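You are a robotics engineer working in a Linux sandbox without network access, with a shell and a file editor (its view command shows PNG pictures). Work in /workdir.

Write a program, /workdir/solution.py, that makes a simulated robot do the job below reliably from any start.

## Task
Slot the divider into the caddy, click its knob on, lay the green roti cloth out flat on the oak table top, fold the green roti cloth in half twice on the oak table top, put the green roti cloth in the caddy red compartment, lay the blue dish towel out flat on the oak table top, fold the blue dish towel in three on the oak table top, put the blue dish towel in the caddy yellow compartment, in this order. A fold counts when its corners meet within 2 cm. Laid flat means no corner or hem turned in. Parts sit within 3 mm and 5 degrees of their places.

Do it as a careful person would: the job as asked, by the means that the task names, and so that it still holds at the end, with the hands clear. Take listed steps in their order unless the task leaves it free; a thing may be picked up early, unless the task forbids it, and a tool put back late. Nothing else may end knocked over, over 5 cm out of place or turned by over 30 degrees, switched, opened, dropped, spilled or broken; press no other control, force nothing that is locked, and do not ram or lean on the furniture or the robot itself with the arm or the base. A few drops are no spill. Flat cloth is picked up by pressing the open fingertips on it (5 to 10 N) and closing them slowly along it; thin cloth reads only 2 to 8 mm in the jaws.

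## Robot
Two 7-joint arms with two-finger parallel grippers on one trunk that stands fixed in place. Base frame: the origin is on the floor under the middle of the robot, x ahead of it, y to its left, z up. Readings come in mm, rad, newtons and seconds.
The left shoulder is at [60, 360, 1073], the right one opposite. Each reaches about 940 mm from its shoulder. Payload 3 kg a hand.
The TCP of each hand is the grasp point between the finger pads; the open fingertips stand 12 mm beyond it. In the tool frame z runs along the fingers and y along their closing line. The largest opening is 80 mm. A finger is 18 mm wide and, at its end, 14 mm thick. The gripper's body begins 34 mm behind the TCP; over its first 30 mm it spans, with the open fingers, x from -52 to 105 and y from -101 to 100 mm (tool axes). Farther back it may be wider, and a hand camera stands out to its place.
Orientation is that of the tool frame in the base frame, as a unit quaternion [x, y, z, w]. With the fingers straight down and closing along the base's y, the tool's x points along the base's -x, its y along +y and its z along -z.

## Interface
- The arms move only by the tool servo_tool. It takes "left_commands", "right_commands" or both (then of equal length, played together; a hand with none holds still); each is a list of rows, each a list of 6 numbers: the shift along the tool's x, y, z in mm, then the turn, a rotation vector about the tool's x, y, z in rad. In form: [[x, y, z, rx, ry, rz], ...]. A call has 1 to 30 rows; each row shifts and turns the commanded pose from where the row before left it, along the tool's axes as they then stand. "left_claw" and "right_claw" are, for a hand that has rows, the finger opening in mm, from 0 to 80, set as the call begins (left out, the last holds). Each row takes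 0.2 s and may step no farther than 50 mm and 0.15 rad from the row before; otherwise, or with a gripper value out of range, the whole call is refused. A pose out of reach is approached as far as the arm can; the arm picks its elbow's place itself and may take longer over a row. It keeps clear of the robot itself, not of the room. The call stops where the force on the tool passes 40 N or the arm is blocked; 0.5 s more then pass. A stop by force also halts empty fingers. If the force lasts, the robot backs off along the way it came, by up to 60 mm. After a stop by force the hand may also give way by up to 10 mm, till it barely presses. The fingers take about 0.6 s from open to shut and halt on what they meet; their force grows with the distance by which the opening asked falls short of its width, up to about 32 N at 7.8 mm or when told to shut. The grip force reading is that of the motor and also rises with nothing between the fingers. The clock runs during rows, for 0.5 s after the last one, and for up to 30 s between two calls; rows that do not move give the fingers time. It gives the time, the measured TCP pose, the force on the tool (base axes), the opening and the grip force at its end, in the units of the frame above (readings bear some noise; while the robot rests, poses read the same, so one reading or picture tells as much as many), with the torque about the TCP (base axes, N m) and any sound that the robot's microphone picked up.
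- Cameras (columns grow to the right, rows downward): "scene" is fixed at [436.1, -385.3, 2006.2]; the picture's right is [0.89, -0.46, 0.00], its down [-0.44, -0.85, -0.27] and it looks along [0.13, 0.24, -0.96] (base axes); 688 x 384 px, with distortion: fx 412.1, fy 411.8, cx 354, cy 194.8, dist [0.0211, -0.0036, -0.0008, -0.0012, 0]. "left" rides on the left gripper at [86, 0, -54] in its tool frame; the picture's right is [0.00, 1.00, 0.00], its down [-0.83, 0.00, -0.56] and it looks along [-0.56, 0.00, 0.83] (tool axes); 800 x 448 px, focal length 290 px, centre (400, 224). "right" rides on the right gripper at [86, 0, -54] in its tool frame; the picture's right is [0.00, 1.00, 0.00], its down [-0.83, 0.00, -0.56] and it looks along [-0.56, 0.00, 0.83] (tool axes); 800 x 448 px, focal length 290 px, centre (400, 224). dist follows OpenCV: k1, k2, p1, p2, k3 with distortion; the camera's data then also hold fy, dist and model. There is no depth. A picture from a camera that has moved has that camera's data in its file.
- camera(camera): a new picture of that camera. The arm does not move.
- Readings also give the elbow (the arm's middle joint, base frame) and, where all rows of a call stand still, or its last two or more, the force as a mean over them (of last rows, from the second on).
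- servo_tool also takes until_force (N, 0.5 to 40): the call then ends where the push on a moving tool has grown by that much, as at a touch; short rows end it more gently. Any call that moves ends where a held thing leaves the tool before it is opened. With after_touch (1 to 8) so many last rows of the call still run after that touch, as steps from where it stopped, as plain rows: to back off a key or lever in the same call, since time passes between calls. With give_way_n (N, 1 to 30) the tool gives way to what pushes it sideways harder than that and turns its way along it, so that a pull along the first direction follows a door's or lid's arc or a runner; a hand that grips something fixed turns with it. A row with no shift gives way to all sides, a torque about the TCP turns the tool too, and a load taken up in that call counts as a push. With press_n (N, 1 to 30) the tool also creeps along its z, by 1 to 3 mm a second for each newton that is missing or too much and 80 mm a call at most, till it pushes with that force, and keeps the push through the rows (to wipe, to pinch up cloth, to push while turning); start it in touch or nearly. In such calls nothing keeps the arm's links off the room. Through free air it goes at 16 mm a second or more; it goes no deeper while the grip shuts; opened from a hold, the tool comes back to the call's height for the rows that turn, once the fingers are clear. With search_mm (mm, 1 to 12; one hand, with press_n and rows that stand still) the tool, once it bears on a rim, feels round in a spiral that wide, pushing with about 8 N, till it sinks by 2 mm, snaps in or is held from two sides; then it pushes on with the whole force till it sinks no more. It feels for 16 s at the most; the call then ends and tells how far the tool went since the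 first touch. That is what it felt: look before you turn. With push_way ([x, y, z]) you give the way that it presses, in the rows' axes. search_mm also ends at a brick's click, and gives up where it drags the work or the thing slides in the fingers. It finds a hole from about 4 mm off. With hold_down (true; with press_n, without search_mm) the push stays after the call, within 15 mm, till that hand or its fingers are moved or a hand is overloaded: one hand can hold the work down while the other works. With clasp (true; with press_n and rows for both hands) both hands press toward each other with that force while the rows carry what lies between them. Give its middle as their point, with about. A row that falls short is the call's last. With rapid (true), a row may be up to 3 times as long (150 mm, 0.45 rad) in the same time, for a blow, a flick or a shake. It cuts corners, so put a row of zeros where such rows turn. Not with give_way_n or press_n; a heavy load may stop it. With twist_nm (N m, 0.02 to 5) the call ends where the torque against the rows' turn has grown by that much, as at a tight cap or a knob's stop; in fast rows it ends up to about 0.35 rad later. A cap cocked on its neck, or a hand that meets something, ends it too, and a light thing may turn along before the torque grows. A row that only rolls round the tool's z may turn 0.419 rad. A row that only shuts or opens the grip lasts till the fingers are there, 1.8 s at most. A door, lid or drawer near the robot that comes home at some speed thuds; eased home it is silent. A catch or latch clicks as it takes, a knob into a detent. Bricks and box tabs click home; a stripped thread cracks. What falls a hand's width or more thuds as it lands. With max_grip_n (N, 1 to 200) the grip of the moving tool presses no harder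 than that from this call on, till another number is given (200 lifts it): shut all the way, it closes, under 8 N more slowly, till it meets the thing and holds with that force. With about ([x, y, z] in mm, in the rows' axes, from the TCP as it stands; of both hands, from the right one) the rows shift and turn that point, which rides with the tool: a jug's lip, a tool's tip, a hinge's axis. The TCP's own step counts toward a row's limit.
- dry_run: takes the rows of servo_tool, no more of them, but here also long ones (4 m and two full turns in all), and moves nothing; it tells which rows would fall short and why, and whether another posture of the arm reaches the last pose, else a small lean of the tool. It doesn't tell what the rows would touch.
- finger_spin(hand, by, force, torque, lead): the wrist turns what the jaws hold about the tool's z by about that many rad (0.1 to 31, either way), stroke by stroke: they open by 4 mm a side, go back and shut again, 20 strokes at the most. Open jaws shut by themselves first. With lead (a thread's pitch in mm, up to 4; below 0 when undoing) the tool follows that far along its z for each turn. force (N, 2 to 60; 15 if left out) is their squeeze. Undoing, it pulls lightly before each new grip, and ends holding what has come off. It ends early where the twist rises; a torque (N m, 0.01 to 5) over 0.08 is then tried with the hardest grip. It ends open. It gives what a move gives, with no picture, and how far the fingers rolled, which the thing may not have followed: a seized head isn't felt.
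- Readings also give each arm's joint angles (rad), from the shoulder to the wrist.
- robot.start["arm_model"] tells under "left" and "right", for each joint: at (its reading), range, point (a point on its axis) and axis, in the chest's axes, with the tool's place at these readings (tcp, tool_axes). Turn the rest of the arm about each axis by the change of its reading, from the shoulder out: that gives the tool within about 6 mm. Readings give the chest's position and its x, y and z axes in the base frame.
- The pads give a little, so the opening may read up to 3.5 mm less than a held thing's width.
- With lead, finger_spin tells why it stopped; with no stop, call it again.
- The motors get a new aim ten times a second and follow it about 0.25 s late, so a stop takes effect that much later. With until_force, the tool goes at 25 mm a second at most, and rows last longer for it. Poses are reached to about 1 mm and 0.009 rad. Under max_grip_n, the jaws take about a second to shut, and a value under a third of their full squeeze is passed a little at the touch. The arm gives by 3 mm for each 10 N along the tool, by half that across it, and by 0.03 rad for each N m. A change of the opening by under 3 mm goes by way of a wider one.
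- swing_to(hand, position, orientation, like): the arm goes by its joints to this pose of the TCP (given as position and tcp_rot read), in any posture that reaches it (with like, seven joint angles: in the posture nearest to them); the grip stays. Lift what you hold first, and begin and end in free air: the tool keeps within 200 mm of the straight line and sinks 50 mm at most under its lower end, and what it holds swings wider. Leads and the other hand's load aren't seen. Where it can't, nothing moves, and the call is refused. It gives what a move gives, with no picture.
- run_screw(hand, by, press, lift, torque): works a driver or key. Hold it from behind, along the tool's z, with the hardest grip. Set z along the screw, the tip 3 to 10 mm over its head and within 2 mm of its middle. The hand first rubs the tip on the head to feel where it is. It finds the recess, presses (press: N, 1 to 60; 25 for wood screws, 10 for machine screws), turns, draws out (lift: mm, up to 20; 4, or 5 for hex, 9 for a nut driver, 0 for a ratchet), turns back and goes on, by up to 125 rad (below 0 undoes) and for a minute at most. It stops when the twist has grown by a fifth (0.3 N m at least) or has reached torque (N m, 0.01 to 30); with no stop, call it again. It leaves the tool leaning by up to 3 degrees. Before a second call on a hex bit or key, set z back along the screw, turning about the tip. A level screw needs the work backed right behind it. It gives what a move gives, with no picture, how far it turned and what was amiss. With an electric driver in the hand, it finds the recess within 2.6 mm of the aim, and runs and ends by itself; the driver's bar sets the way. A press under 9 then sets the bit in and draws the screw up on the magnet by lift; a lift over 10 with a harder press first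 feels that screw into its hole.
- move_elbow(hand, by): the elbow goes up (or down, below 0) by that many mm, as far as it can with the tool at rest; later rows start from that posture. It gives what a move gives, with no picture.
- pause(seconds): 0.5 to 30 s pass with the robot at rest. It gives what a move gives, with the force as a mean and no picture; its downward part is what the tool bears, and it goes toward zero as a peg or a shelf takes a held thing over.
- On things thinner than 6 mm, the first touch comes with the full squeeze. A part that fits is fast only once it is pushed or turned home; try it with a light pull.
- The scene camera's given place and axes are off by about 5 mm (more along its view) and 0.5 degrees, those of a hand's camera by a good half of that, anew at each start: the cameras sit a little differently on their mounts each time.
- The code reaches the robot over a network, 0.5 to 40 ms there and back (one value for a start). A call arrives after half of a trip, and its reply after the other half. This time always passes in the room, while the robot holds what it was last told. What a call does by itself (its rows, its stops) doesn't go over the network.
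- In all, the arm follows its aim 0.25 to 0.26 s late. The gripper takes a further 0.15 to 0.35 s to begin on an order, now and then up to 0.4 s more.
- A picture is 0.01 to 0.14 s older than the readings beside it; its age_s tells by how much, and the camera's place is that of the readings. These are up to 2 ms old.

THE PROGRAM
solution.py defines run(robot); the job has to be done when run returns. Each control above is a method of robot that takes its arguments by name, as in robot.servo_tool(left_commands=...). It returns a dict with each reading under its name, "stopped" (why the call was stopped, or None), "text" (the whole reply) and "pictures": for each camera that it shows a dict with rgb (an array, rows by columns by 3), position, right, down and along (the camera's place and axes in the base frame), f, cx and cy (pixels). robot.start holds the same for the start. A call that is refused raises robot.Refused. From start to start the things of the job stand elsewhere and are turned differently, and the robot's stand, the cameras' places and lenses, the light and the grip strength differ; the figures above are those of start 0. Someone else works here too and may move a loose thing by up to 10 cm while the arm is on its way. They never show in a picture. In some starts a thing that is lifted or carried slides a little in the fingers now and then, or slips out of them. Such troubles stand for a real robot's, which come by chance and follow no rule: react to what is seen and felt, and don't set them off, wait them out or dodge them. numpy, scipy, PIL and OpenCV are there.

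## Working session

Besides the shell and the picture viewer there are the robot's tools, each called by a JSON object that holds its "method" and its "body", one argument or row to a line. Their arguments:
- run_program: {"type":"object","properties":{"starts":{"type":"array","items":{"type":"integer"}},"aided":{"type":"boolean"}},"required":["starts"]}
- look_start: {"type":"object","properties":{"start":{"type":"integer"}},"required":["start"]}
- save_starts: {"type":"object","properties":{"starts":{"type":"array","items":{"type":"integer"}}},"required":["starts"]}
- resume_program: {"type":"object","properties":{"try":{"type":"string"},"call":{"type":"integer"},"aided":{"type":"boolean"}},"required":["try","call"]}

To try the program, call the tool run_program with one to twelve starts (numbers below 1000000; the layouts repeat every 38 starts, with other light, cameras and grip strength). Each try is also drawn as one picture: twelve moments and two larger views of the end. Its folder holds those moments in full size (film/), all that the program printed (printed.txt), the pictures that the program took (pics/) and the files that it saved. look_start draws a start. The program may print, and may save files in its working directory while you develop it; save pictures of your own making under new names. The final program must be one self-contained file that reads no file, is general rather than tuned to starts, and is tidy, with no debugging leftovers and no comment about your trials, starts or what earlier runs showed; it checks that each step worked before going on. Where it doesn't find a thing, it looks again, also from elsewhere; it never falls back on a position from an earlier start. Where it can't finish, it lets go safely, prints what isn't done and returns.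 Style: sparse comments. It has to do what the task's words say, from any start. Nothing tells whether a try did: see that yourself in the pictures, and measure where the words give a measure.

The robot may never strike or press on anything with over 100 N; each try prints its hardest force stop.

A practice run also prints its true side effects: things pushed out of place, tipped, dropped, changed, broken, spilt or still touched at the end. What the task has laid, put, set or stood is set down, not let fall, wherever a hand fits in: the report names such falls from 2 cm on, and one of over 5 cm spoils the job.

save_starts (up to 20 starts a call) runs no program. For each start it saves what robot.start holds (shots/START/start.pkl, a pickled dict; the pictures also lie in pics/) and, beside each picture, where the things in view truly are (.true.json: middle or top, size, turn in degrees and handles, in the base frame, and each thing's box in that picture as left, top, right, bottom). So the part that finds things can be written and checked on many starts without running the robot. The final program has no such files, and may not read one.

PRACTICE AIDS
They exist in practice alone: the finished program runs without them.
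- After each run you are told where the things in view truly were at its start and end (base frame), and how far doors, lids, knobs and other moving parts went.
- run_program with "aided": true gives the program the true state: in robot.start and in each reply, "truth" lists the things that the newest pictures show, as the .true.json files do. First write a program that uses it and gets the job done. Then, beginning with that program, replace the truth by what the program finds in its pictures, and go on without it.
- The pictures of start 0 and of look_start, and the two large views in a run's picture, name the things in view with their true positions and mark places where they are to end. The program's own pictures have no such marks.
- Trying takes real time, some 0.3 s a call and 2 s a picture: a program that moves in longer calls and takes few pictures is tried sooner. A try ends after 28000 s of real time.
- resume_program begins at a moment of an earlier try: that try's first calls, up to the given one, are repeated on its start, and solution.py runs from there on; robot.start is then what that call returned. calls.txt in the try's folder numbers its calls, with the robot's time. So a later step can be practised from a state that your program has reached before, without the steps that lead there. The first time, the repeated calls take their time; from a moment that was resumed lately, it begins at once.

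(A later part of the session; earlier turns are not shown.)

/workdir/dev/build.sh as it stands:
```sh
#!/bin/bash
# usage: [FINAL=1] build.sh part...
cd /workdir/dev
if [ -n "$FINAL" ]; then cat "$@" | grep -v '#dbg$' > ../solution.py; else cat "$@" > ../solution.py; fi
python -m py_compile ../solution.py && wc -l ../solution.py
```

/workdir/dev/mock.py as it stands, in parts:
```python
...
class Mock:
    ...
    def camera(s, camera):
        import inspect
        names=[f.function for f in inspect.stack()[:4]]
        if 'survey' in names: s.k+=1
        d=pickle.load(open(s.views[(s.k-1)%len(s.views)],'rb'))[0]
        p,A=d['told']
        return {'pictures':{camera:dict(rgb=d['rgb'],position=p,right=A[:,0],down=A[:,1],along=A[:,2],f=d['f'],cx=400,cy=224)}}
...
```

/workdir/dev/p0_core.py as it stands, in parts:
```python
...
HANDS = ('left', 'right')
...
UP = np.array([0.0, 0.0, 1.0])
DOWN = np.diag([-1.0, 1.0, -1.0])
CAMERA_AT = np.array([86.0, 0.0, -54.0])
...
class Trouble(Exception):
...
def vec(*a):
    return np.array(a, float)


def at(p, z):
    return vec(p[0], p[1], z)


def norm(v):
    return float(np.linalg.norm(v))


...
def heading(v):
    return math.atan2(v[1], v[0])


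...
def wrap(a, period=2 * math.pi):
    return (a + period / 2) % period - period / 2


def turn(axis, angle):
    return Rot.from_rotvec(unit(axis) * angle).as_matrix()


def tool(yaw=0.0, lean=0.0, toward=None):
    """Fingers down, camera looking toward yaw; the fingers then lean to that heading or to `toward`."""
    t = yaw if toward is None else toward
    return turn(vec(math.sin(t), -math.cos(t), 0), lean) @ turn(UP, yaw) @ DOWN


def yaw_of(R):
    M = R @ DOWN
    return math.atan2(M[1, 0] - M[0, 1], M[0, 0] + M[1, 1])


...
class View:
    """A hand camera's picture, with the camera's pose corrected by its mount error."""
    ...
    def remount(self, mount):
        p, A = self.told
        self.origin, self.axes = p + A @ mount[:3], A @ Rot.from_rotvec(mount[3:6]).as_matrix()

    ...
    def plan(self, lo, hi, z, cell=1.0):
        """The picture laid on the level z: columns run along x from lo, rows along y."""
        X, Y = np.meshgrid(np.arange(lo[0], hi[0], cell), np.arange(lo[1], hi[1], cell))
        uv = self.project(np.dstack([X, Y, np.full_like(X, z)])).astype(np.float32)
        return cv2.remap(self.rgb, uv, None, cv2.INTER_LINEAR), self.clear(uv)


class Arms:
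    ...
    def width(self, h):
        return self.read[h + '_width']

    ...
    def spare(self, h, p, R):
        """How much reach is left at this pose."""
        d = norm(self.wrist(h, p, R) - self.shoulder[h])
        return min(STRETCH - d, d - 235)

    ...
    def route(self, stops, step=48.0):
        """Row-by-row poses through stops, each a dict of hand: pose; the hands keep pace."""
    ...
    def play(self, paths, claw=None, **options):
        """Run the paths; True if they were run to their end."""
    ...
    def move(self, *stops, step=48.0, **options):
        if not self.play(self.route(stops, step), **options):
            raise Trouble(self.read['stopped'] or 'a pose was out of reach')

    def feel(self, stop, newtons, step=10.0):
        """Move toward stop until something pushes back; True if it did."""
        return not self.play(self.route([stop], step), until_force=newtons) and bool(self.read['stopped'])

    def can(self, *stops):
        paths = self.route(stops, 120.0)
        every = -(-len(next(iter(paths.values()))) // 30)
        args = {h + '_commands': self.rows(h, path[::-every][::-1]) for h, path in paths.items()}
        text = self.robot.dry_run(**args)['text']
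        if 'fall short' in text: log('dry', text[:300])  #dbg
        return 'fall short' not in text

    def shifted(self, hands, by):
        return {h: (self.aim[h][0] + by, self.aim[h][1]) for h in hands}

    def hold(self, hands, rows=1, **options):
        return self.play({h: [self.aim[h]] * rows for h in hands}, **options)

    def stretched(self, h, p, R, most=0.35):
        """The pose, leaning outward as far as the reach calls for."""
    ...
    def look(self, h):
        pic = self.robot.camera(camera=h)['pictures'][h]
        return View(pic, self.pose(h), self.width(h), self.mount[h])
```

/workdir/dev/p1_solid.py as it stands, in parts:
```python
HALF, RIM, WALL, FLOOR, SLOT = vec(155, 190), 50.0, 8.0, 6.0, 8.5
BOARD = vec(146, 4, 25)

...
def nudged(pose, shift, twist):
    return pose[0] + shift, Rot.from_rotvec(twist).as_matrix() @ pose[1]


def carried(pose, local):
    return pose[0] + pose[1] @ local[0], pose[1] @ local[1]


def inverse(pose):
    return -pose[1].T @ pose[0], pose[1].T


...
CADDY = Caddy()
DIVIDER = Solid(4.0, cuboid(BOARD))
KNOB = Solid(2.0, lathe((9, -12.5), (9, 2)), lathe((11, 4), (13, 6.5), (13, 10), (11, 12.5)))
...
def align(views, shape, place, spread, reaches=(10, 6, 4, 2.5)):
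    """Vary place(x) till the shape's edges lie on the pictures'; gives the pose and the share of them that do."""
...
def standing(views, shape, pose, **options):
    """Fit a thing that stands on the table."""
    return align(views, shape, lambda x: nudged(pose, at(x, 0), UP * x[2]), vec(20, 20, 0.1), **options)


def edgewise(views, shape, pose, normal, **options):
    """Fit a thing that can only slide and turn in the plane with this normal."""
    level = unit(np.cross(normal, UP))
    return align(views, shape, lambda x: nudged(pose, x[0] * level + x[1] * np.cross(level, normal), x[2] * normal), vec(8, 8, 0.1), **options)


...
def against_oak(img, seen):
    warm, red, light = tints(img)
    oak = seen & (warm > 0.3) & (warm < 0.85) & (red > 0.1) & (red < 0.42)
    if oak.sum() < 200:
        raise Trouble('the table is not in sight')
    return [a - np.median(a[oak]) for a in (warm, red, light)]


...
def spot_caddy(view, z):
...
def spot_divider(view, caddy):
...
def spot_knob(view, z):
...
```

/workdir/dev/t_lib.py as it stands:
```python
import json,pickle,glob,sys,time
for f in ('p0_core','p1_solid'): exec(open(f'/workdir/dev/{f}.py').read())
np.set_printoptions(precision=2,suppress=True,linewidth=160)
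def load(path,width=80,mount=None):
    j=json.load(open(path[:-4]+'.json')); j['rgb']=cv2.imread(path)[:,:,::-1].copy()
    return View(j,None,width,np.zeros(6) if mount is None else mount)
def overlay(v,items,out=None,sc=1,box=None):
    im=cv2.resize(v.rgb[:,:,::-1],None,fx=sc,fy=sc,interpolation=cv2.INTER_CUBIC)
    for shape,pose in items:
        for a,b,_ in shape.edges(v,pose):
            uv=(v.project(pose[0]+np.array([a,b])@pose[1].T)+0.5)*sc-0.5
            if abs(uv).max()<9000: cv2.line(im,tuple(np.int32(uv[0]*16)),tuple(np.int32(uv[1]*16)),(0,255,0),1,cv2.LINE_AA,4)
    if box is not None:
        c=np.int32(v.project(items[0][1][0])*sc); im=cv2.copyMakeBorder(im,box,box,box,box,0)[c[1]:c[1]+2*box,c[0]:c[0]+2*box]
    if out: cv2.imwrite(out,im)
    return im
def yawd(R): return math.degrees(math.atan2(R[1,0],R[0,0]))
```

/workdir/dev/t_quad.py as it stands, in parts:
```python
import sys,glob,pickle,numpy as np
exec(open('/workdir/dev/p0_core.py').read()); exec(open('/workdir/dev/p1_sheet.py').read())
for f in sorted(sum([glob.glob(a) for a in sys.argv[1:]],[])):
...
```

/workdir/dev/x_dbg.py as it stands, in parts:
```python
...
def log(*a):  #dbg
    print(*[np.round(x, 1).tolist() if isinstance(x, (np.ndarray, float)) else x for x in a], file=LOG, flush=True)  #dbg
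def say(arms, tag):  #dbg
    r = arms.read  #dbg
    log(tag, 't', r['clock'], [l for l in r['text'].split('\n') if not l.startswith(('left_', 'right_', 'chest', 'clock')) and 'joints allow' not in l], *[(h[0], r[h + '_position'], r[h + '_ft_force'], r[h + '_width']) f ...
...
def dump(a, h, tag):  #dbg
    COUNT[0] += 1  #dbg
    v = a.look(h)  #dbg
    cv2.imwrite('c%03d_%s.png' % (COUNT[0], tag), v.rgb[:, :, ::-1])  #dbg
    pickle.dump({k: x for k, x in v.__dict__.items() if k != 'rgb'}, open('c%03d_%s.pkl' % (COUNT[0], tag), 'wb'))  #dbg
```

View /workdir/view/a.png

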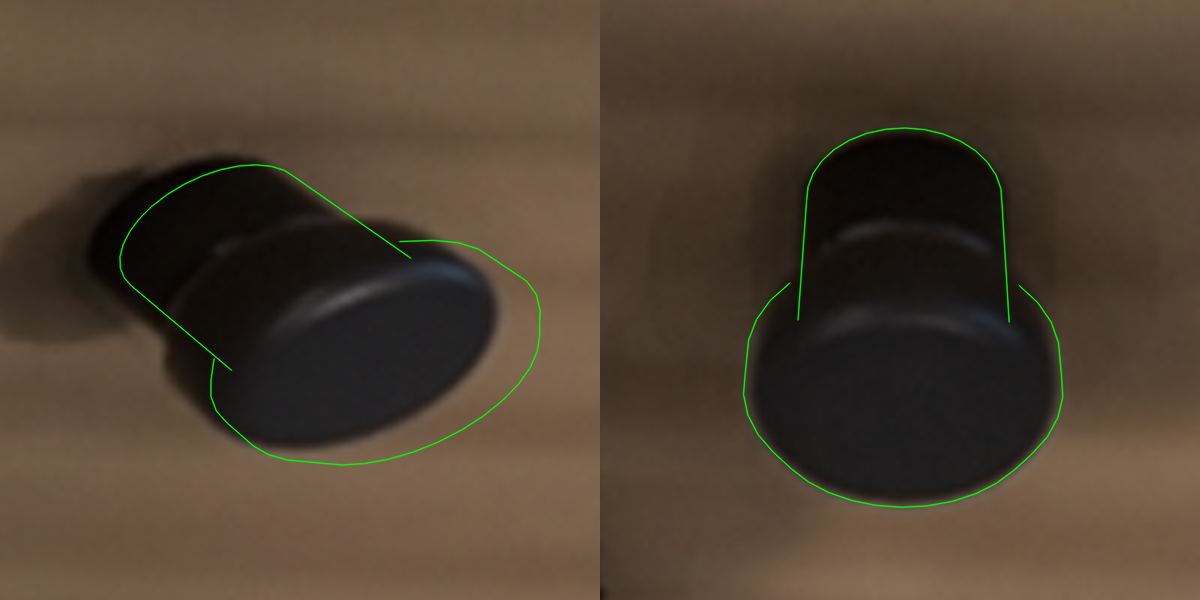

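```bash
cd /workdir; cat >> dev/p1_solid.py <<'E'


def spot_table(views, z):
    """The middle of the table: where a rectangle of its size covers the most oak."""
    lo, votes = vec(100, -800), 0
    for view in views:
        img, seen = view.plan(lo, (1250, 750), z, 2)
        warm, red, _ = against_oak(img, seen)
        votes = votes + seen * (1.0 * ((abs(warm) < 0.2) & (abs(red) < 0.12)) - ((warm < -0.28) & (warm > -0.9) & (red > -0.4)))
    cover = cv2.boxFilter(votes, -1, (int(TABLE[0]), int(TABLE[1])), borderType=cv2.BORDER_CONSTANT)
    return lo + 2.0 * np.array(np.unravel_index(cover.argmax(), cover.shape))[::-1]
E
sed -i 's/^BOARD = vec(146, 4, 25)/BOARD = vec(146, 4, 25)\nTABLE, TOP = vec(340, 550), 730.0/' dev/p1_solid.py
cat > dev/p2_rigid.py <<'E'


PARK = {'left': (vec(500, 440, 980), tool(-0.9)), 'right': (vec(480, -420, 960), tool(0.9))}
HAND = np.array([[x, y, z] for x in np.linspace(-52, 105, 7) for y in np.linspace(-100, 100, 9) for z in (-34, -64)
                 if x < 30 or abs(y) < 55])


def eye(place, R):
    """The pose that brings the hand's camera to this place."""
    return place - R @ CAMERA_AT, R


class Bench:
    """The table and the caddy on it, and the fitting of the caddy's parts by the right hand."""

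    def __init__(self, arms):
        self.arms = arms
        self.holder = None

    def rise(self, height=130):
        return {h: (at(p, max(TOP + height, p[2])), R) for h, (p, R) in self.arms.aim.items()}

    def inside(self, x, y, z):
        return self.caddy[0] + self.caddy[1] @ vec(x, y, z)

    def watch(self):
        """Where the left hand sees the slot from the side."""
        return eye(self.inside(0, 440, 185), tool(-math.pi / 2, 0.5))

    def survey(self):
        """Find the table and the caddy, and learn from the caddy how the hand cameras sit."""
        a = self.arms
        for x, y in ((520, -320), (600, -200), (480, -450)):
            a.move(self.rise(200), {'right': eye(vec(x, y, TOP + 450), tool(0, -0.35)), 'left': eye(vec(480, 330, TOP + 470), tool(0, -0.35))}, claw=80)
            wide = {h: a.look(h) for h in HANDS}
            self.caddy = spot_caddy(wide['right'], TOP)
            if self.caddy:
                break
        else:
            raise Trouble('the caddy is not in sight')
        self.caddy, _ = standing([wide['right']], CADDY, self.caddy)
        views = {'left': [], 'right': [wide['right']]}
        for stop in ({'right': (self.inside(30, -110, 230), tool(1.57)), 'left': a.stretched('left', self.inside(0, 230, 250), tool(-1.57))},
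                     {'right': (self.inside(60, 0, 240), tool(3.0, -0.15)), 'left': self.watch()}):
            a.move(stop)
            for h in HANDS:
                views[h].append(a.look(h))
        rough = self.caddy

        def place(x):
            for h, mount in zip(HANDS, (x[4:10], x[10:])):
                a.mount[h] = mount
                for view in views[h] + [wide[h]]:
                    view.remount(mount)
            return nudged(rough, x[:3], UP * x[3])
        spread = np.r_[10, 10, 0.5, 0.03, np.tile(np.repeat([3, 0.005], 3), 2)]
        self.caddy, share = align(views['left'] + views['right'], CADDY, place, spread, (16, 10, 6, 4, 2.5))
        self.table = spot_table(wide.values(), TOP)
        self.wide = wide['right']
        log('caddy', self.caddy[0], yaw_of(self.caddy[1] @ DOWN) * 573, share * 100, self.table, *[m * np.repeat([1, 57.3], 3) for m in a.mount.values()])  #dbg
        print('caddy', np.round(self.caddy[0], 1), '%.2f' % share, self.table, end=' ')  #dbg
        return share > 0.5

    def refit(self, view):
        """Follow the caddy, which slides easily."""
        pose, share = standing([view], CADDY, self.caddy, reaches=(5, 3, 2.5))
        log('refit', pose[0] * 10, yaw_of(pose[1] @ DOWN) * 573, share * 100)  #dbg
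        if share < 0.45:
            return False
        if norm(pose[0] - self.caddy[0]) > 0.5 or abs(yaw_of(pose[1] @ self.caddy[1].T @ DOWN)) > 0.004:
            self.caddy = pose
        return True

    def search(self, shape, spot):
        """Look for a thing that stands on the table, from one place after another."""
        a = self.arms
        for place in (None, (-60, -150, 380), (60, -50, 330), (40, -300, 330), (-120, 50, 400)):
            if place:
                a.move(self.rise(), {'right': eye(at(self.table, TOP) + place, tool(0, -0.3)), 'left': PARK['left']}, claw=80)
            view = a.look('right') if place else self.wide
            fits = [standing([view], shape, pose, reaches=(40, 20, 10, 6, 4, 2.5)[3 * (shape is KNOB):]) for pose in spot(view)] if view else []
            fits = [(share, pose) for pose, share in fits if share > 0.6 and (abs(pose[0][:2] - self.table) < TABLE).all()]
            log('search', *[(int(100 * s), p[0].round(1).tolist()) for s, p in fits])  #dbg
            if fits:
                return max(fits, key=lambda fit: fit[0])[1]
        raise Trouble('it is not standing anywhere in sight')

    def room(self, pose):
        """How far the hand's body stays from the table, the wall behind it, the caddy and the holder."""
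        P = pose[0] + HAND @ pose[1].T
        gaps = [P[:, 2] - TOP, self.table[0] + TABLE[0] - P[:, 0]]
        for thing, half in ((self.caddy, at(HALF, RIM)), (self.holder, vec(110, 30, -9))):
            if thing:
                gaps.append((abs((P - thing[0]) @ thing[1]) * vec(1, 1, 0) + (P[:, 2:] - thing[0][2]) * UP - half).max(1))
        return np.min(gaps)

    def take(self, shape, pose, grips, opening, width):
        """Close in on a thing, look again and grip it; gives its pose, or None if the fingers hold nothing."""
        a = self.arms
        for height in (110, 60):
            p, R = grips(pose)
            a.move(self.rise(), {'right': (p - height * R[:, 2], R), 'left': PARK['left']}, claw=80)
            seen, share = standing([a.look('right')], shape, pose, reaches=(14, 8, 5, 3))
            log('close', seen[0] * 10, share * 100, norm(seen[0] - pose[0]))  #dbg
            truth(a, 'near', seen)  #dbg
            if share < 0.5:
                return None
            pose = seen
        p, R = grips(pose)
        a.move({'right': (p - 30 * R[:, 2], R)}, claw=opening)
        if a.feel({'right': (p, R)}, 6):
            a.move({'right': (p - 60 * R[:, 2], R)})
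            return None
        a.settle('right', (p, R), 0.7)
        a.hold(['right'], 1, claw=0)
        say(a, 'gripped')  #dbg
        return pose if abs(a.width('right') - width) < 4 else None

    def divider_grip(self, pose):
        a = self.arms
        along = pose[1][:, 0] * np.sign(pose[1][1, 0])
        across, ways = np.cross(UP, along), []
        for roll in np.arange(0, 0.8, 0.02):
            for shift in (0, -15, 15, -30, 30):
                for pitch in (0, -0.1, 0.1, -0.2, 0.2):
                    R = turn(along, -roll) @ turn(across, pitch) @ tool(heading(along))
                    p = pose[0] + shift * along + UP * (BOARD[2] - 10 + 6 * roll)
                    ways.append((5 * roll + abs(pitch) + abs(shift) / 100 + max(0, 4 - a.spare('right', p, R)), p, R))
        return min(ways, key=lambda w: w[0])[1:]

    def knob_grip(self, pose):
        a = self.arms
        p, ways = pose[0] + UP * 9.5, []
        out = heading(p - a.shoulder['right'])
        for yaw in (0, -0.8, 0.8, 1.57, 2.35, math.pi):
            for lean in np.arange(0, 0.95, 0.05) if yaw in (0, math.pi) else [0]:
                R = tool(out + yaw, lean, out)
                ways.append((lean + abs(yaw) / 30 + max(0, 4 - a.spare('right', p, R)) + max(0, 8 - self.room((p, R))) / 4, p, R))
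        return min(ways, key=lambda w: w[0])[1:]

    def in_hand(self, shape, local, cameras):
        """Where the held thing sits in the right hand's frame, or None if it is not seen there."""
        a = self.arms
        views = [a.look(h) for h in cameras]
        if not self.refit(views[0]):
            raise Trouble('the caddy has moved')
        hand = a.pose('right')
        pose, share = edgewise(views, shape, carried(hand, local), hand[1][:, 1], reaches=(16, 10, 6, 4, 2.5))
        found = carried(inverse(hand), pose)
        log('in hand', found[0] * 10, 'moved', (found[0] - local[0]) * 10, Rot.from_matrix(found[1] @ local[1].T).as_rotvec() * 573, share * 100)  #dbg
        truth(a, 'held', pose)  #dbg
        return found if share > 0.35 else None

    def bringing(self, local, x, y, z, pitch=0.0):
        """The right hand's pose that brings the held thing to this place in the caddy."""
        return carried((self.inside(x, y, z), self.caddy[1] @ turn(vec(0, 1, 0), pitch)), inverse(local))

    def let_go(self, opening):
        a = self.arms
        a.hold(['right'], 1, claw=opening)
        a.move(a.shifted(['right'], UP * 90))

    def seated(self):
        """The divider's pose, if the left camera sees it down in the slot."""
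        view = self.arms.look('left')
        self.refit(view)
        home = self.inside(0, SLOT, FLOOR + BOARD[2]), self.caddy[1]
        pose, share = edgewise([view], DIVIDER, home, self.caddy[1][:, 1], reaches=(6, 4, 2.5))
        log('seated', (pose[0] - home[0]) * 10, pose[1][2, 0] * 573, share * 100)  #dbg
        truth(self.arms, 'seated', pose)  #dbg
        return pose if share > 0.4 and norm(pose[0] - home[0]) < 2.5 and abs(pose[1][2, 0]) < 0.015 else None

    def insert(self, local):
        """Dip the near end into its slot, draw it up to the wall, and lower the far end in after it."""
        a = self.arms
        brim = RIM + BOARD[2]
        for aside in (0, 0, 0.8, -0.8, 1.6, -1.6):
            to = lambda x, z, pitch=0.0: self.bringing(local, x, SLOT + aside, z, pitch)
            a.move({'right': to(0, brim + 25), 'left': self.watch()})
            local = a.width('right') > 4 and self.in_hand(DIVIDER, local, ['left'])
            if not local:
                return False
            a.move({'right': to(2, brim + 13, -0.035)})
            a.settle('right', to(2, brim + 8, -0.035), 0.25)
            a.steer('right', to(2, brim - 1, -0.035), 3)
            say(a, 'dipped')  #dbg
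            a.settle('right', to(-0.7, brim - 2, -0.035), 0.3, 2)
            a.steer('right', to(-0.7, brim - 12), 3)
            say(a, 'level')  #dbg
            before, local = local, self.in_hand(DIVIDER, local, ['left']) or local
            ends = [carried(a.pose('right'), local)[0][2] + side * BOARD[0] * (a.pose('right')[1] @ local[1])[2, 0] for side in (-1, 1)]
            log('ends', np.array(ends) - self.caddy[0][2] - brim)  #dbg
            if max(ends) < self.caddy[0][2] + brim - 7:
                for newtons in (6, 10, 15):
                    a.steer('right', to(0, FLOOR + BOARD[2] - 2), newtons)
                    say(a, 'down')  #dbg
                    if a.pose('right')[0][2] < to(0, FLOOR + BOARD[2] + 1.5)[0][2]:
                        return True
            print('RETRY', end=' ')  #dbg
            a.move(a.shifted(['right'], UP * (to(0, brim + 25)[0][2] - a.aim['right'][0][2])), step=15)
        return False

    def slot_divider(self):
        a = self.arms
        for _ in range(4):
            pose = self.search(DIVIDER, lambda view: spot_divider(view, self.caddy))
            pose = self.take(DIVIDER, pose, self.divider_grip, 36, 8)
            if pose:
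                self.holder = pose
                p, R = a.pose('right')
                along = pose[1][:, 0] * np.sign(pose[1][1, 0])
                upright = turn(along, math.asin(R[2, 1] * np.sign(np.cross(UP, along) @ R[:, 1]))) @ R
                local = carried(inverse((p, upright)), (pose[0], turn(UP, heading(along))))
                local[0][1] = 0
                log('local', local[0], local[1])  #dbg
                a.move({'right': (p - 28 * R[:, 2], R)}, step=10)
                say(a, 'lifted')  #dbg
                if a.width('right') > 4:
                    a.move({'right': (at(a.aim['right'][0], TOP + 135), R)}, step=30)
                    if self.insert(local):
                        self.let_go(36)
                        self.divider = self.seated()
                        if self.divider:
                            return
            print('AGAIN', end=' ')  #dbg
            self.wide = None
            self.let_go(60)
        raise Trouble('it would not go in')

    def push_on(self, local):
        """Bring the knob over the peg and push till it clicks."""
        a = self.arms
        x = ((self.divider[0] - self.caddy[0]) @ self.caddy[1])[0]
        home = FLOOR + 2 * BOARD[2] + 12.5
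        for dx, dy in ((0, 0), (0, 0), (1.5, 0), (-1.5, 0), (0, 1.5), (0, -1.5)):
            to = lambda z: self.bringing(local, x + dx, SLOT + dy, z)
            a.move({'right': to(home + 30), 'left': self.watch()})
            local = a.width('right') > 18 and self.in_hand(KNOB, local, HANDS)
            if not local:
                return False
            a.move({'right': to(home + 21)})
            a.settle('right', to(home + 16), 0.3)
            for newtons in (6, 12):
                a.steer('right', to(home - 3), newtons)
                say(a, 'push')  #dbg
                if 'snap' in a.read['text']:
                    return True
                if a.pose('right')[0][2] > to(home + 6)[0][2]:
                    break
            print('RETRY', end=' ')  #dbg
        return False

    def click_knob(self):
        a = self.arms
        for _ in range(4):
            pose = self.search(KNOB, lambda view: spot_knob(view, TOP))
            self.wide = None
            pose = self.take(KNOB, pose, self.knob_grip, 48, 24.5)
            if pose:
                p, R = a.pose('right')
                local = carried(inverse((p, R)), (pose[0], turn(UP, wrap(yaw_of(R), math.pi))))
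                local[0][1] = 0
                a.move({'right': (p - 25 * R[:, 2], R)}, step=10)
                say(a, 'lifted')  #dbg
                if a.width('right') > 18:
                    a.move({'right': (at(p - 80 * R[:, 2], TOP + 130), R)}, step=30)
                    if self.push_on(local):
                        self.let_go(50)
                        truth(a, 'end', None)  #dbg
                        return
            print('AGAIN', end=' ')  #dbg
            self.let_go(60)
        raise Trouble('it would not click on')
E
python - <<'E'
p='/workdir/dev/p0_core.py'; s=open(p).read()
s=s.replace('''    def can(self, *stops):''','''    def corrected(self, h, pose):
        """The pose to ask for so that the hand, with its present error, gets to this one."""
        (p, R), (q, S) = self.aim[h], self.pose(h)
        return pose[0] + p - q, R @ S.T @ pose[1]

    def steer(self, h, pose, newtons):
        return self.feel({h: self.corrected(h, pose)}, newtons, 5.0)

    def settle(self, h, pose, tolerance, tries=4):
        for _ in range(tries):
            p, R = self.pose(h)
            log('settle', (p - pose[0]) * 10, Rot.from_matrix(R @ pose[1].T).as_rotvec() * 573)  #dbg
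            if norm((p - pose[0]) * vec(0.6, 1, 0.3)) < tolerance and Rot.from_matrix(R.T @ pose[1]).magnitude() < tolerance / 80:
                return
            self.play(self.route([{h: self.corrected(h, pose)}], 5.0))

    def can(self, *stops):''')
s=s.replace('''        pic = self.robot.camera(camera=h)['pictures'][h]
        return View(pic, self.pose(h), self.width(h), self.mount[h])''','''        reply = self.robot.camera(camera=h)
        self.truth = reply.get('truth')  #dbg
        view = View(reply['pictures'][h], self.pose(h), self.width(h), self.mount[h])
        keep(view, h)  #dbg
        return view''')
open(p,'w').write(s)
p='/workdir/dev/x_dbg.py'; s=open(p).read()
s+='''LOOKS = [0]  #dbg
def keep(view, h):  #dbg
    LOOKS[0] += 1  #dbg
    log('look', LOOKS[0], h)  #dbg
    pickle.dump({k: x for k, x in view.__dict__.items() if k != 'rgb'}, open('k%03d_%s.pkl' % (LOOKS[0], h), 'wb'))  #dbg
def truth(a, tag, pose):  #dbg
    for t in getattr(a, 'truth', None) or []:  #dbg
        if t['name'] in ('caddy divider', 'divider knob', 'linen caddy', 'divider holder'): log('   true', tag, t['name'], t['centre'], t['yaw'], t['tilt'], t['foot_top_z'])  #dbg
    if pose: log('   mine', tag, pose[0], yaw_of(pose[1] @ DOWN) * 57.3)  #dbg
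'''
open(p,'w').write(s)
E
cat > dev/x12.py <<'E'


def run(robot):
    t0 = time.time()
    a = Arms(robot)
    b = Bench(a)
    try:
        b.survey()
        b.slot_divider()
        print('divider', a.read['clock'], end=' ')
        b.click_knob()
        print('knob', a.read['clock'], end=' ')
    except Trouble as e:
        print('TROUBLE', e)
    print('real', round(time.time() - t0))
E
dev/build.sh p0_core.py x_dbg.py p1_solid.py p2_rigid.py x12.py
cat > /tmp/t.py <<'E'
exec(open('/workdir/dev/t_lib.py').read()); exec(open('/workdir/dev/p2_rigid.py').read())
class R_: pass
for s in range(38):
    r=R_(); r.start=pickle.load(open(f'shots/{s}/start.pkl','rb')); a=Arms(r); b=Bench(a)
    T={}
    for c in ['scene','left','right']:
        for t in json.load(open(f'shots/{s}/pics/000_{c}.true.json'))['things']: T.setdefault(t['name'],t)
    d=T.get('caddy divider'); k=T.get('divider knob'); b.table=np.array(T['oak table top']['top'][:2])
    b.caddy=(at(b.table+vec(-150,-328),730),np.eye(3))
    b.holder=(at(d['centre'],761),turn(UP,math.radians(d['yaw']+90)))
    t=time.time(); g=b.divider_grip(b.holder); t=time.time()-t; hh=b.holder; b.holder=None; r1=b.room(g); b.holder=hh
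    g2=b.knob_grip((at(k['centre'],742.5),np.eye(3)))
    w=b.watch()
    print(s,g[0]-b.holder[0],g[1][:,2],'%.0f %.0f'%(a.spare('right',*g),r1),'|',g2[1][:,2],'%.0f %.0f %.0f'%(yaw_of(g2[1])*57.3,a.spare('right',*g2),b.room(g2)),'| %.0f %.0f %.0f %.0f'%(a.spare('left',*w),a.spare('left',*a.stretched('left', b.inside(0, 230, 250), tool(-1.57))),a.spare('right',b.inside(30, -110, 230), tool(1.57)),a.spare('right',b.inside(60, 0, 240), tool(3.0, -0.15))), '%.2f'%t)
E
python /tmp/t.py
```

```text
778 ../solution.py
0 [ 0.  0. 15.] [ 0.  0. -1.] 59 30 | [ 0.  0. -1.] -29 49 10 | 235 93 203 187 0.19
1 [ 0.  0. 15.] [ 0.  0. -1.] 14 46 | [ 0.04  0.02 -1.  ] 27 6 51 | 235 93 203 187 0.17
2 [ 0.  0. 15.] [ 0.  0. -1.] 113 30 | [ 0.  0. -1.] -30 53 8 | 235 93 203 187 0.18
3 [ 0.  0. 15.] [ 0.  0. -1.] 23 30 | [ 0.38  0.06 -0.92] -171 10 11 | 193 59 222 236 0.18
4 [ 0.  0. 15.] [ 0.  0. -1.] 151 30 | [ 0.38  0.07 -0.92] 10 6 12 | 169 163 146 140 0.20
5 [ 0.  0. 15.] [ 0.  0. -1.] 119 30 | [ 0.24  0.04 -0.97] 9 11 9 | 168 163 145 139 0.21
6 [ 0.  0. 15.] [ 0.  0. -1.] 36 30 | [ 0.  0. -1.] 28 201 6 | 235 93 203 187 0.19
7 [ 0.  0. 15.] [ 0.  0. -1.] 63 30 | [ 0.  0. -1.] 32 33 30 | 144 198 140 146 0.19
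8 [ 0.  0. 15.] [ 0.  0. -1.] 67 30 | [ 0.38  0.1  -0.92] -165 8 11 | 235 93 203 187 0.20
9 [ 0.    0.   15.12] [ 0.06  0.19 -0.98] 6 22 | [ 0.  0. -1.] 25 29 6 | 235 124 236 231 0.20
10 [ 0.  0. 15.] [ 0.  0. -1.] 75 30 | [ 0.  0. -1.] 30 7 47 | 169 163 145 139 0.20
11 [ 0.  0. 15.] [ 0.  0. -1.] 52 30 | [ 0.  0. -1.] 16 136 6 | 206 56 217 191 0.19
12 [ 0.  0. 15.] [ 0.  0. -1.] 57 30 | [ 0.  0. -1.] 32 42 56 | 212 128 194 188 0.20
13 [ 0.  0. 15.] [ 0.01  0.1  -1.  ] 6 54 | [ 0.  0. -1.] 28 153 28 | 235 93 203 187 0.21
14 [ 0.  0. 15.] [ 0.  0. -1.] 7 37 | [ 0.  0. -1.] -156 93 21 | 169 162 145 139 0.22
15 [ 0.  0. 15.] [ 0.  0. -1.] 123 30 | [ 0.4   0.17 -0.9 ] -157 8 30 | 169 163 145 139 0.18
16 [ 0.  0. 15.] [ 0.  0. -1.] 77 30 | [ 0.  0. -1.] -155 115 8 | 168 163 145 139 0.19
17 [ 0.  0. 15.] [ 0.  0. -1.] 40 30 | [ 0.  0. -1.] 33 125 6 | 190 162 188 194 0.18
18 [ 0.  0. 15.] [ 0.  0. -1.] 32 30 | [ 0.39  0.27 -0.88] -145 3 5 | 189 162 188 194 0.21
19 [-6.81 13.37 16.2 ] [ 0.26 -0.09 -0.96] 5 50 | [ 0.  0. -1.] 21 130 6 | 235 93 203 187 0.19
20 [ 0.    0.   15.24] [ 0.11 -0.17 -0.98] 4 50 | [ 0.  0. -1.] 24 24 34 | 235 93 203 187 0.18
21 [ 0.  0. 15.] [ 0.  0. -1.] 92 30 | [ 0.19  0.04 -0.98] 12 9 12 | 235 93 203 187 0.19
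22 [ 0.  0. 15.] [ 0.  0. -1.] 86 30 | [ 0.68  0.23 -0.7 ] -162 -4 8 | 235 93 203 187 0.19
23 [ 0.  0. 15.] [ 0.  0. -1.] 17 44 | [ 0.  0. -1.] 27 31 56 | 235 93 203 187 0.18
24 [ 0.    0.   15.12] [ 0.04  0.19 -0.98] 4 26 | [ 0.  0. -1.] 27 186 6 | 168 163 145 139 0.18
25 [ -5.38 -14.    15.  ] [ 0.07  0.19 -0.98] 7 24 | [ 0.05  0.02 -1.  ] -154 8 8 | 236 124 236 231 0.22
26 [ 0.  0. 15.] [ 0.  0. -1.] 160 30 | [ 0.  0. -1.] 39 162 56 | 158 156 110 90 0.20
27 [ 0.  0. 15.] [ 0.  0. -1.] 81 30 | [ 0.  0. -1.] 27 88 38 | 235 93 203 187 0.19
28 [ 0.  0. 15.] [ 0.  0. -1.] 36 30 | [ 0.  0. -1.] 25 92 56 | 206 56 218 191 0.15
29 [ 0.   0.  18.6] [ 0.52  0.21 -0.83] 4 -4 | [ 0.09  0.04 -1.  ] 23 7 6 | 172 55 182 187 0.19
30 [ 0.  0. 15.] [ 0.  0. -1.] 93 30 | [ 0.42  0.11 -0.9 ] -165 9 30 | 212 129 193 188 0.18
31 [-14.54  26.24  16.44] [ 0.26  0.03 -0.97] 4 48 | [ 0.04  0.03 -1.  ] 34 6 51 | 212 129 193 188 0.20
32 [ 0.  0. 15.] [ 0.  0. -1.] 51 30 | [ 0.  0. -1.] 30 126 56 | 206 56 218 191 0.19
33 [ 0.  0. 15.] [ 0.  0. -1.] 42 30 | [ 0.  0. -1.] 39 135 32 | 189 162 188 194 0.18
34 [ 0.  0. 15.] [ 0.  0. -1.] 30 30 | [ 0.28  0.2  -0.94] 36 9 18 | 236 124 236 230 0.18
35 [ 0.  0. 15.] [ 0.  0. -1.] 27 30 | [ 0.  0. -1.] 32 40 23 | 189 162 188 194 0.18
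36 [ 0.  0. 15.] [ 0.  0. -1.] 19 30 | [ 0.27  0.11 -0.96] 22 9 23 | 193 59 222 236 0.20
37 [ 0.  0. 15.] [ 0.  0. -1.] 128 30 | [ 0.  0. -1.] 35 33 56 | 169 163 145 139 0.19
```

```bash
cd /workdir; sed -i 's/upright = turn(along, math.asin/upright = turn(along, -math.asin/' dev/p2_rigid.py; dev/build.sh p0_core.py x_dbg.py p1_solid.py p2_rigid.py x12.py
```

```text
778 ../solution.py
```

{"method": "run_program", "body": {
  "starts": [38,41,44,57],
  "aided": true
}}

```text
start 38: the program ran to its end; ended at 104 s after 94 calls; force stops 0; side effects: none; picture: runs/015_start38/film.png
truly, at the start (base frame, mm): caddy divider middle [790.0, -328.0, 767.0], turned -12.0 degrees; divider knob middle [767.0, -152.0, 742.0], turned -93.0 degrees; green roti cloth middle [480.0, 359.0, 746.0]; oak table top top [680.0, -50.0, 730.0], turned -90.0 degrees; caddy red compartment top [530.0, -467.0, 736.0], turned -90.0 degrees; blue dish towel middle [772.0, 228.0, 751.0]; caddy yellow compartment top [530.0, -280.0, 736.0], turned -90.0 degrees; linen caddy middle [530.0, -378.0, 755.0], turned -90.0 degrees; turmeric cup middle [625.0, 625.0, 753.0], turned -90.0 degrees; chilli cup middle [540.0, 625.0, 753.0], turned -90.0 degrees; saffron cup middle [710.0, 625.0, 753.0], turned -90.0 degrees
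truly, at the end (base frame, mm): caddy divider middle [609.0, -370.0, 797.0], turned 89.0 degrees; divider knob middle [767.0, -152.0, 742.0], turned -93.0 degrees; green roti cloth middle [480.0, 359.0, 746.0]; oak table top top [680.0, -50.0, 730.0], turned -90.0 degrees; caddy red compartment top [530.0, -467.0, 736.0], turned -90.0 degrees; blue dish towel middle [772.0, 228.0, 751.0]; caddy yellow compartment top [530.0, -280.0, 736.0], turned -90.0 degrees; divider holder middle [789.0, -328.0, 741.0], turned -102.0 degrees; linen caddy middle [530.0, -377.0, 755.0], turned -90.0 degrees
caddy [ 530.7 -377.6  728.9] 1.00 [676. -26.] AGAIN RETRY RETRY RETRY AGAIN TROUBLE a pose was out of reach
real 294

start 41: the program ran to its end; ended at 88 s after 85 calls; force stops 0; side effects: none; picture: runs/015_start41/film.png
truly, at the start (base frame, mm): caddy divider middle [824.0, -290.0, 767.0], turned 1.0 degrees; divider knob middle [891.0, -233.0, 742.0], turned -30.0 degrees; green roti cloth middle [514.0, 340.0, 749.0]; oak table top top [730.0, -50.0, 730.0], turned -90.0 degrees; caddy red compartment top [580.0, -467.0, 736.0], turned -90.0 degrees; blue dish towel middle [775.0, 154.0, 747.0]; caddy yellow compartment top [580.0, -280.0, 736.0], turned -90.0 degrees
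truly, at the end (base frame, mm): caddy divider middle [579.0, -371.0, 767.0], turned -90.0 degrees; divider knob middle [891.0, -233.0, 742.0], turned -30.0 degrees; green roti cloth middle [514.0, 340.0, 749.0]; oak table top top [730.0, -50.0, 730.0], turned -90.0 degrees; caddy red compartment top [580.0, -468.0, 736.0], turned -90.0 degrees; blue dish towel middle [775.0, 154.0, 747.0]; caddy yellow compartment top [580.0, -281.0, 736.0], turned -90.0 degrees; chilli cup middle [590.0, 625.0, 753.0], turned -90.0 degrees; divider holder middle [824.0, -290.0, 741.0], turned -88.0 degrees; linen caddy middle [580.0, -378.0, 755.0], turned -90.0 degrees
caddy [ 579.8 -377.9  729.3] 0.97 [722. -24.] RETRY RETRY RETRY AGAIN AGAIN TROUBLE a pose was out of reach
real 256

start 44: the program ran to its end; ended at 153 s after 153 calls; force stops 0; side effects: none; picture: runs/015_start44/film.png
truly, at the start (base frame, mm): caddy divider middle [795.0, -190.0, 767.0], turned 19.0 degrees; divider knob middle [576.0, -91.0, 742.0], turned 66.0 degrees; green roti cloth middle [467.0, 361.0, 747.0]; oak table top top [680.0, -50.0, 730.0], turned -90.0 degrees; caddy red compartment top [530.0, -467.0, 736.0], turned -90.0 degrees; blue dish towel middle [790.0, 174.0, 751.0]; caddy yellow compartment top [530.0, -280.0, 736.0], turned -90.0 degrees; linen caddy middle [530.0, -378.0, 755.0], turned -90.0 degrees; divider holder middle [795.0, -190.0, 741.0], turned -71.0 degrees
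truly, at the end (base frame, mm): caddy divider middle [518.0, -369.0, 790.0], turned -90.0 degrees; divider knob middle [576.0, -91.0, 742.0], turned 66.0 degrees; green roti cloth middle [467.0, 361.0, 747.0]; oak table top top [680.0, -50.0, 730.0], turned -90.0 degrees; caddy red compartment top [530.0, -466.0, 736.0], turned -90.0 degrees; blue dish towel middle [790.0, 174.0, 751.0]; caddy yellow compartment top [530.0, -279.0, 736.0], turned -90.0 degrees; linen caddy middle [530.0, -376.0, 755.0], turned -90.0 degrees; chilli cup middle [540.0, 625.0, 753.0], turned -90.0 degrees; turmeric cup middle [625.0, 625.0, 753.0], turned -90.0 degrees; nigella cup middle [540.0, 705.0, 753.0], turned -90.0 degrees; saffron cup middle [710.0, 625.0, 753.0], turned -90.0 degrees; sumac cup middle [625.0, 705.0, 753.0], turned -90.0 degrees; divider holder middle [795.0, -190.0, 741.0], turned -71.0 degrees; cumin cup middle [710.0, 705.0, 753.0], turned -90.0 degrees; cardamom cup middle [540.0, 785.0, 753.0], turned -90.0 degrees
caddy [ 529.9 -377.6  728.5] 0.98 [674. -22.] RETRY AGAIN RETRY RETRY RETRY RETRY RETRY RETRY AGAIN AGAIN AGAIN TROUBLE it would not go in
real 461

start 57: the program ran to its end; ended at 215 s after 208 calls; force stops 0; side effects: none; picture: runs/015_start57/film.png
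truly, at the start (base frame, mm): caddy divider middle [883.0, -230.0, 767.0], turned 27.0 degrees; divider knob middle [671.0, -124.0, 742.0], turned 180.0 degrees; green roti cloth middle [496.0, 269.0, 746.0]; oak table top top [680.0, -50.0, 730.0], turned -90.0 degrees; caddy red compartment top [530.0, -467.0, 736.0], turned -90.0 degrees; blue dish towel middle [740.0, 157.0, 748.0]; caddy yellow compartment top [530.0, -280.0, 736.0], turned -90.0 degrees; linen caddy middle [530.0, -378.0, 755.0], turned -90.0 degrees; chilli cup middle [540.0, 625.0, 753.0], turned -90.0 degrees; turmeric cup middle [625.0, 625.0, 753.0], turned -90.0 degrees
truly, at the end (base frame, mm): caddy divider middle [528.0, -368.0, 767.0], turned -90.0 degrees; divider knob middle [671.0, -124.0, 742.0], turned 180.0 degrees; green roti cloth middle [496.0, 269.0, 746.0]; oak table top top [680.0, -50.0, 730.0], turned -90.0 degrees; caddy red compartment top [528.0, -465.0, 736.0], turned -90.0 degrees; blue dish towel middle [740.0, 157.0, 748.0]; caddy yellow compartment top [528.0, -278.0, 736.0], turned -90.0 degrees; linen caddy middle [528.0, -376.0, 755.0], turned -90.0 degrees; divider holder middle [885.0, -226.0, 741.0], turned -63.0 degrees
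caddy [ 530.1 -377.9  728.6] 0.96 [672. -20.] RETRY AGAIN AGAIN RETRY RETRY RETRY RETRY RETRY AGAIN AGAIN TROUBLE it would not go in
real 614
```

```bash
cd /workdir; cat > dev/lg.sh <<'E'
#!/bin/bash
sed 's/stopped in row/ST/; s/ (right hand): the force on the tool changed by as much as was asked; the commanded pose now lies on the row.s line, as far along as the tool got//' runs/$1/log.txt | grep -v "^look" | sed "s/('l', [^)]*) //" | cut -c1-${2:-200}
E
chmod +x dev/lg.sh; dev/lg.sh 015_start41 | grep -v "linen caddy\|holder\|knob" | head -70
```

```text
caddy [579.8, -377.9, 729.3] 1.4 97.2 [722.0, -24.0] [-3.7, 2.2, -1.8, -0.1, 0.1, 0.1] [1.5, 0.7, -0.3, 0.1, 0.1, 0.0]
search (91, [824.3, -289.5, 760.3])
close [8249.0, -2901.1, 7602.9] 63.9 0.9
   true near caddy divider [824.0, -290.0, 767.0] 1.0 0 [736.0, 798.0]
   mine near [824.9, -290.1, 760.3] 91.4
close [8249.2, -2888.0, 7602.9] 78.7 1.3
   true near caddy divider [824.0, -290.0, 767.0] 1.0 0 [736.0, 798.0]
   mine near [824.9, -288.8, 760.3] 91.4
settle [10.8, -8.0, -21.9] [-1.6, -0.0, -1.3]
settle [2.8, 3.0, -2.9] [-1.6, -0.0, -1.3]
gripped t 24.6 [] ('r', [825.1, -288.3, 775.9], [-1.5, 0.9, 4.1], 7.6)
local [0.5, 0.0, 15.6] [[-1.0, -0.0, -0.0], [-0.0, 1.0, -0.0], [0.0, 0.0, -1.0]]
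lifted t 25.8 [] ('r', [825.1, -288.6, 802.8], [-0.7, -0.7, -1.7], 7.6)
refit [5799.4, -3778.6, 7292.9] 0.9 71.5
in hand [17.9, 0.0, 148.5] moved [12.5, 0.0, -7.6] [0.0, 0.4, -0.0] 52.9
   true held caddy divider [578.0, -370.0, 837.0] -89.0 0 [806.0, 869.0]
   mine held [577.8, -370.2, 831.3] 0.3
settle [-13.3, 11.1, 64.1] [-1.2, 0.3, 1.2]
settle [18.7, -6.9, 2.1] [-1.2, 0.3, 1.2]
settle [-1.3, -1.9, -5.9] [-1.1, 0.3, -3.4]
settle [-0.3, 8.1, -5.9] [4.5, 0.4, 2.5]
dipped t 34.8 [] ('r', [581.9, -369.5, 819.1], [-0.6, 0.2, -1.1], 7.6)
settle [15.7, -0.9, 19.1] [-1.1, 0.3, -3.4]
settle [0.7, -7.9, -0.9] [-0.0, 1.5, 0.1]
ended t 37.5 ["ST 3"] ('r', [580.5, -370.1, 810.8], [-0.6, -0.3, -0.6], 7.6)
level t 37.5 ["ST 3"] ('r', [580.5, -370.1, 810.8], [-0.6, -0.3, -0.6], 7.6)
refit [5797.0, -3777.5, 7292.9] 1.3 72.5
in hand [19.5, 0.0, 154.9] moved [1.6, 0.0, 6.4] [-0.0, -9.4, -0.0] 75.2
   true held caddy divider [579.0, -370.0, 802.0] -90.0 2 [766.0, 837.0]
   mine held [578.8, -370.1, 795.3] 0.3
ends [-13.5, -4.5]
refit [5798.6, -3776.4, 7292.9] 1.4 68.9
in hand [9.2, -0.0, 151.6] moved [-10.3, -0.0, -3.3] [0.0, -4.4, 0.0] 55.6
   true held caddy divider [579.0, -369.0, 834.0] -90.0 1 [800.0, 868.0]
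   mine held [580.0, -369.0, 827.7] 0.3
settle [-4.2, 13.1, 40.4] [0.1, -6.6, 1.2]
settle [-5.2, -6.9, -0.6] [1.2, -2.0, -3.3]
settle [7.8, 1.1, -4.6] [-3.4, -2.0, 1.2]
settle [-3.2, 2.1, 11.4] [1.2, 3.7, 1.2]
dipped t 44.4 [] ('r', [582.3, -369.4, 818.0], [-0.2, -0.4, -0.3], 7.6)
settle [24.8, 0.2, 5.4] [1.2, -0.9, -3.3]
settle [8.8, 2.2, 2.4] [-3.4, -0.9, 1.2]
level t 46.7 [] ('r', [579.8, -369.7, 807.2], [0.7, -0.3, -0.7], 7.6)
refit [5797.9, -3778.3, 7292.9] 1.5 75.4
in hand [5.6, -0.0, 153.8] moved [-3.6, 0.0, 2.3] [0.0, -27.7, 0.0] 84.7
   true held caddy divider [578.0, -370.0, 798.0] -90.0 3 [760.0, 836.0]
   mine held [578.9, -369.6, 791.8] 0.0
ends [-19.6, -5.3]
refit [5798.1, -3777.5, 7292.9] 1.4 70.5
in hand [5.5, -0.0, 153.6] moved [-0.1, -0.0, -0.2] [-0.0, 0.4, 0.0] 55.8
   true held caddy divider [579.0, -368.0, 837.0] -90.0 1 [804.0, 870.0]
   mine held [579.4, -367.8, 830.5] 0.2
settle [-3.8, 9.1, 57.8] [-2.2, -8.7, -1.0]
settle [-6.8, -14.9, -14.2] [3.6, 0.5, 0.0]
settle [0.2, 1.1, -0.2] [-2.2, 1.6, 0.1]
settle [0.2, 1.1, -1.2] [-2.2, 0.5, 0.1]
dipped t 53.5 [] ('r', [583.2, -369.1, 819.8], [1.0, 0.2, -1.0], 7.6)
settle [30.2, -4.9, 21.8] [-2.2, -5.2, 0.1]
settle [5.2, 3.1, -3.2] [-2.2, 0.5, 0.1]
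ended t 56.0 ["ST 2"] ('r', [580.1, -369.0, 813.5], [-0.5, -0.8, -0.8], 7.6)
level t 56.0 ["ST 2"] ('r', [580.1, -369.0, 813.5], [-0.5, -0.8, -0.8], 7.6)
refit [5796.7, -3779.4, 7292.9] 1.0 69.3
in hand [4.4, -0.0, 153.7] moved [-1.1, 0.0, 0.1] [-0.0, -7.6, -0.0] 66.5
   true held caddy divider [578.0, -369.0, 804.0] -90.0 2 [769.0, 840.0]
   mine held [578.9, -369.0, 798.2] -0.1
ends [-10.7, -1.5]
refit [5797.8, -3778.6, 7292.9] 1.4 69.9
in hand [2.8, -0.0, 154.5] moved [-1.5, -0.0, 0.8] [0.0, 0.6, -0.0] 57.9
   true held caddy divider [582.0, -369.0, 835.0] -90.0 0 [804.0, 866.0]
   mine held [582.0, -369.1, 829.0] 0.1
```

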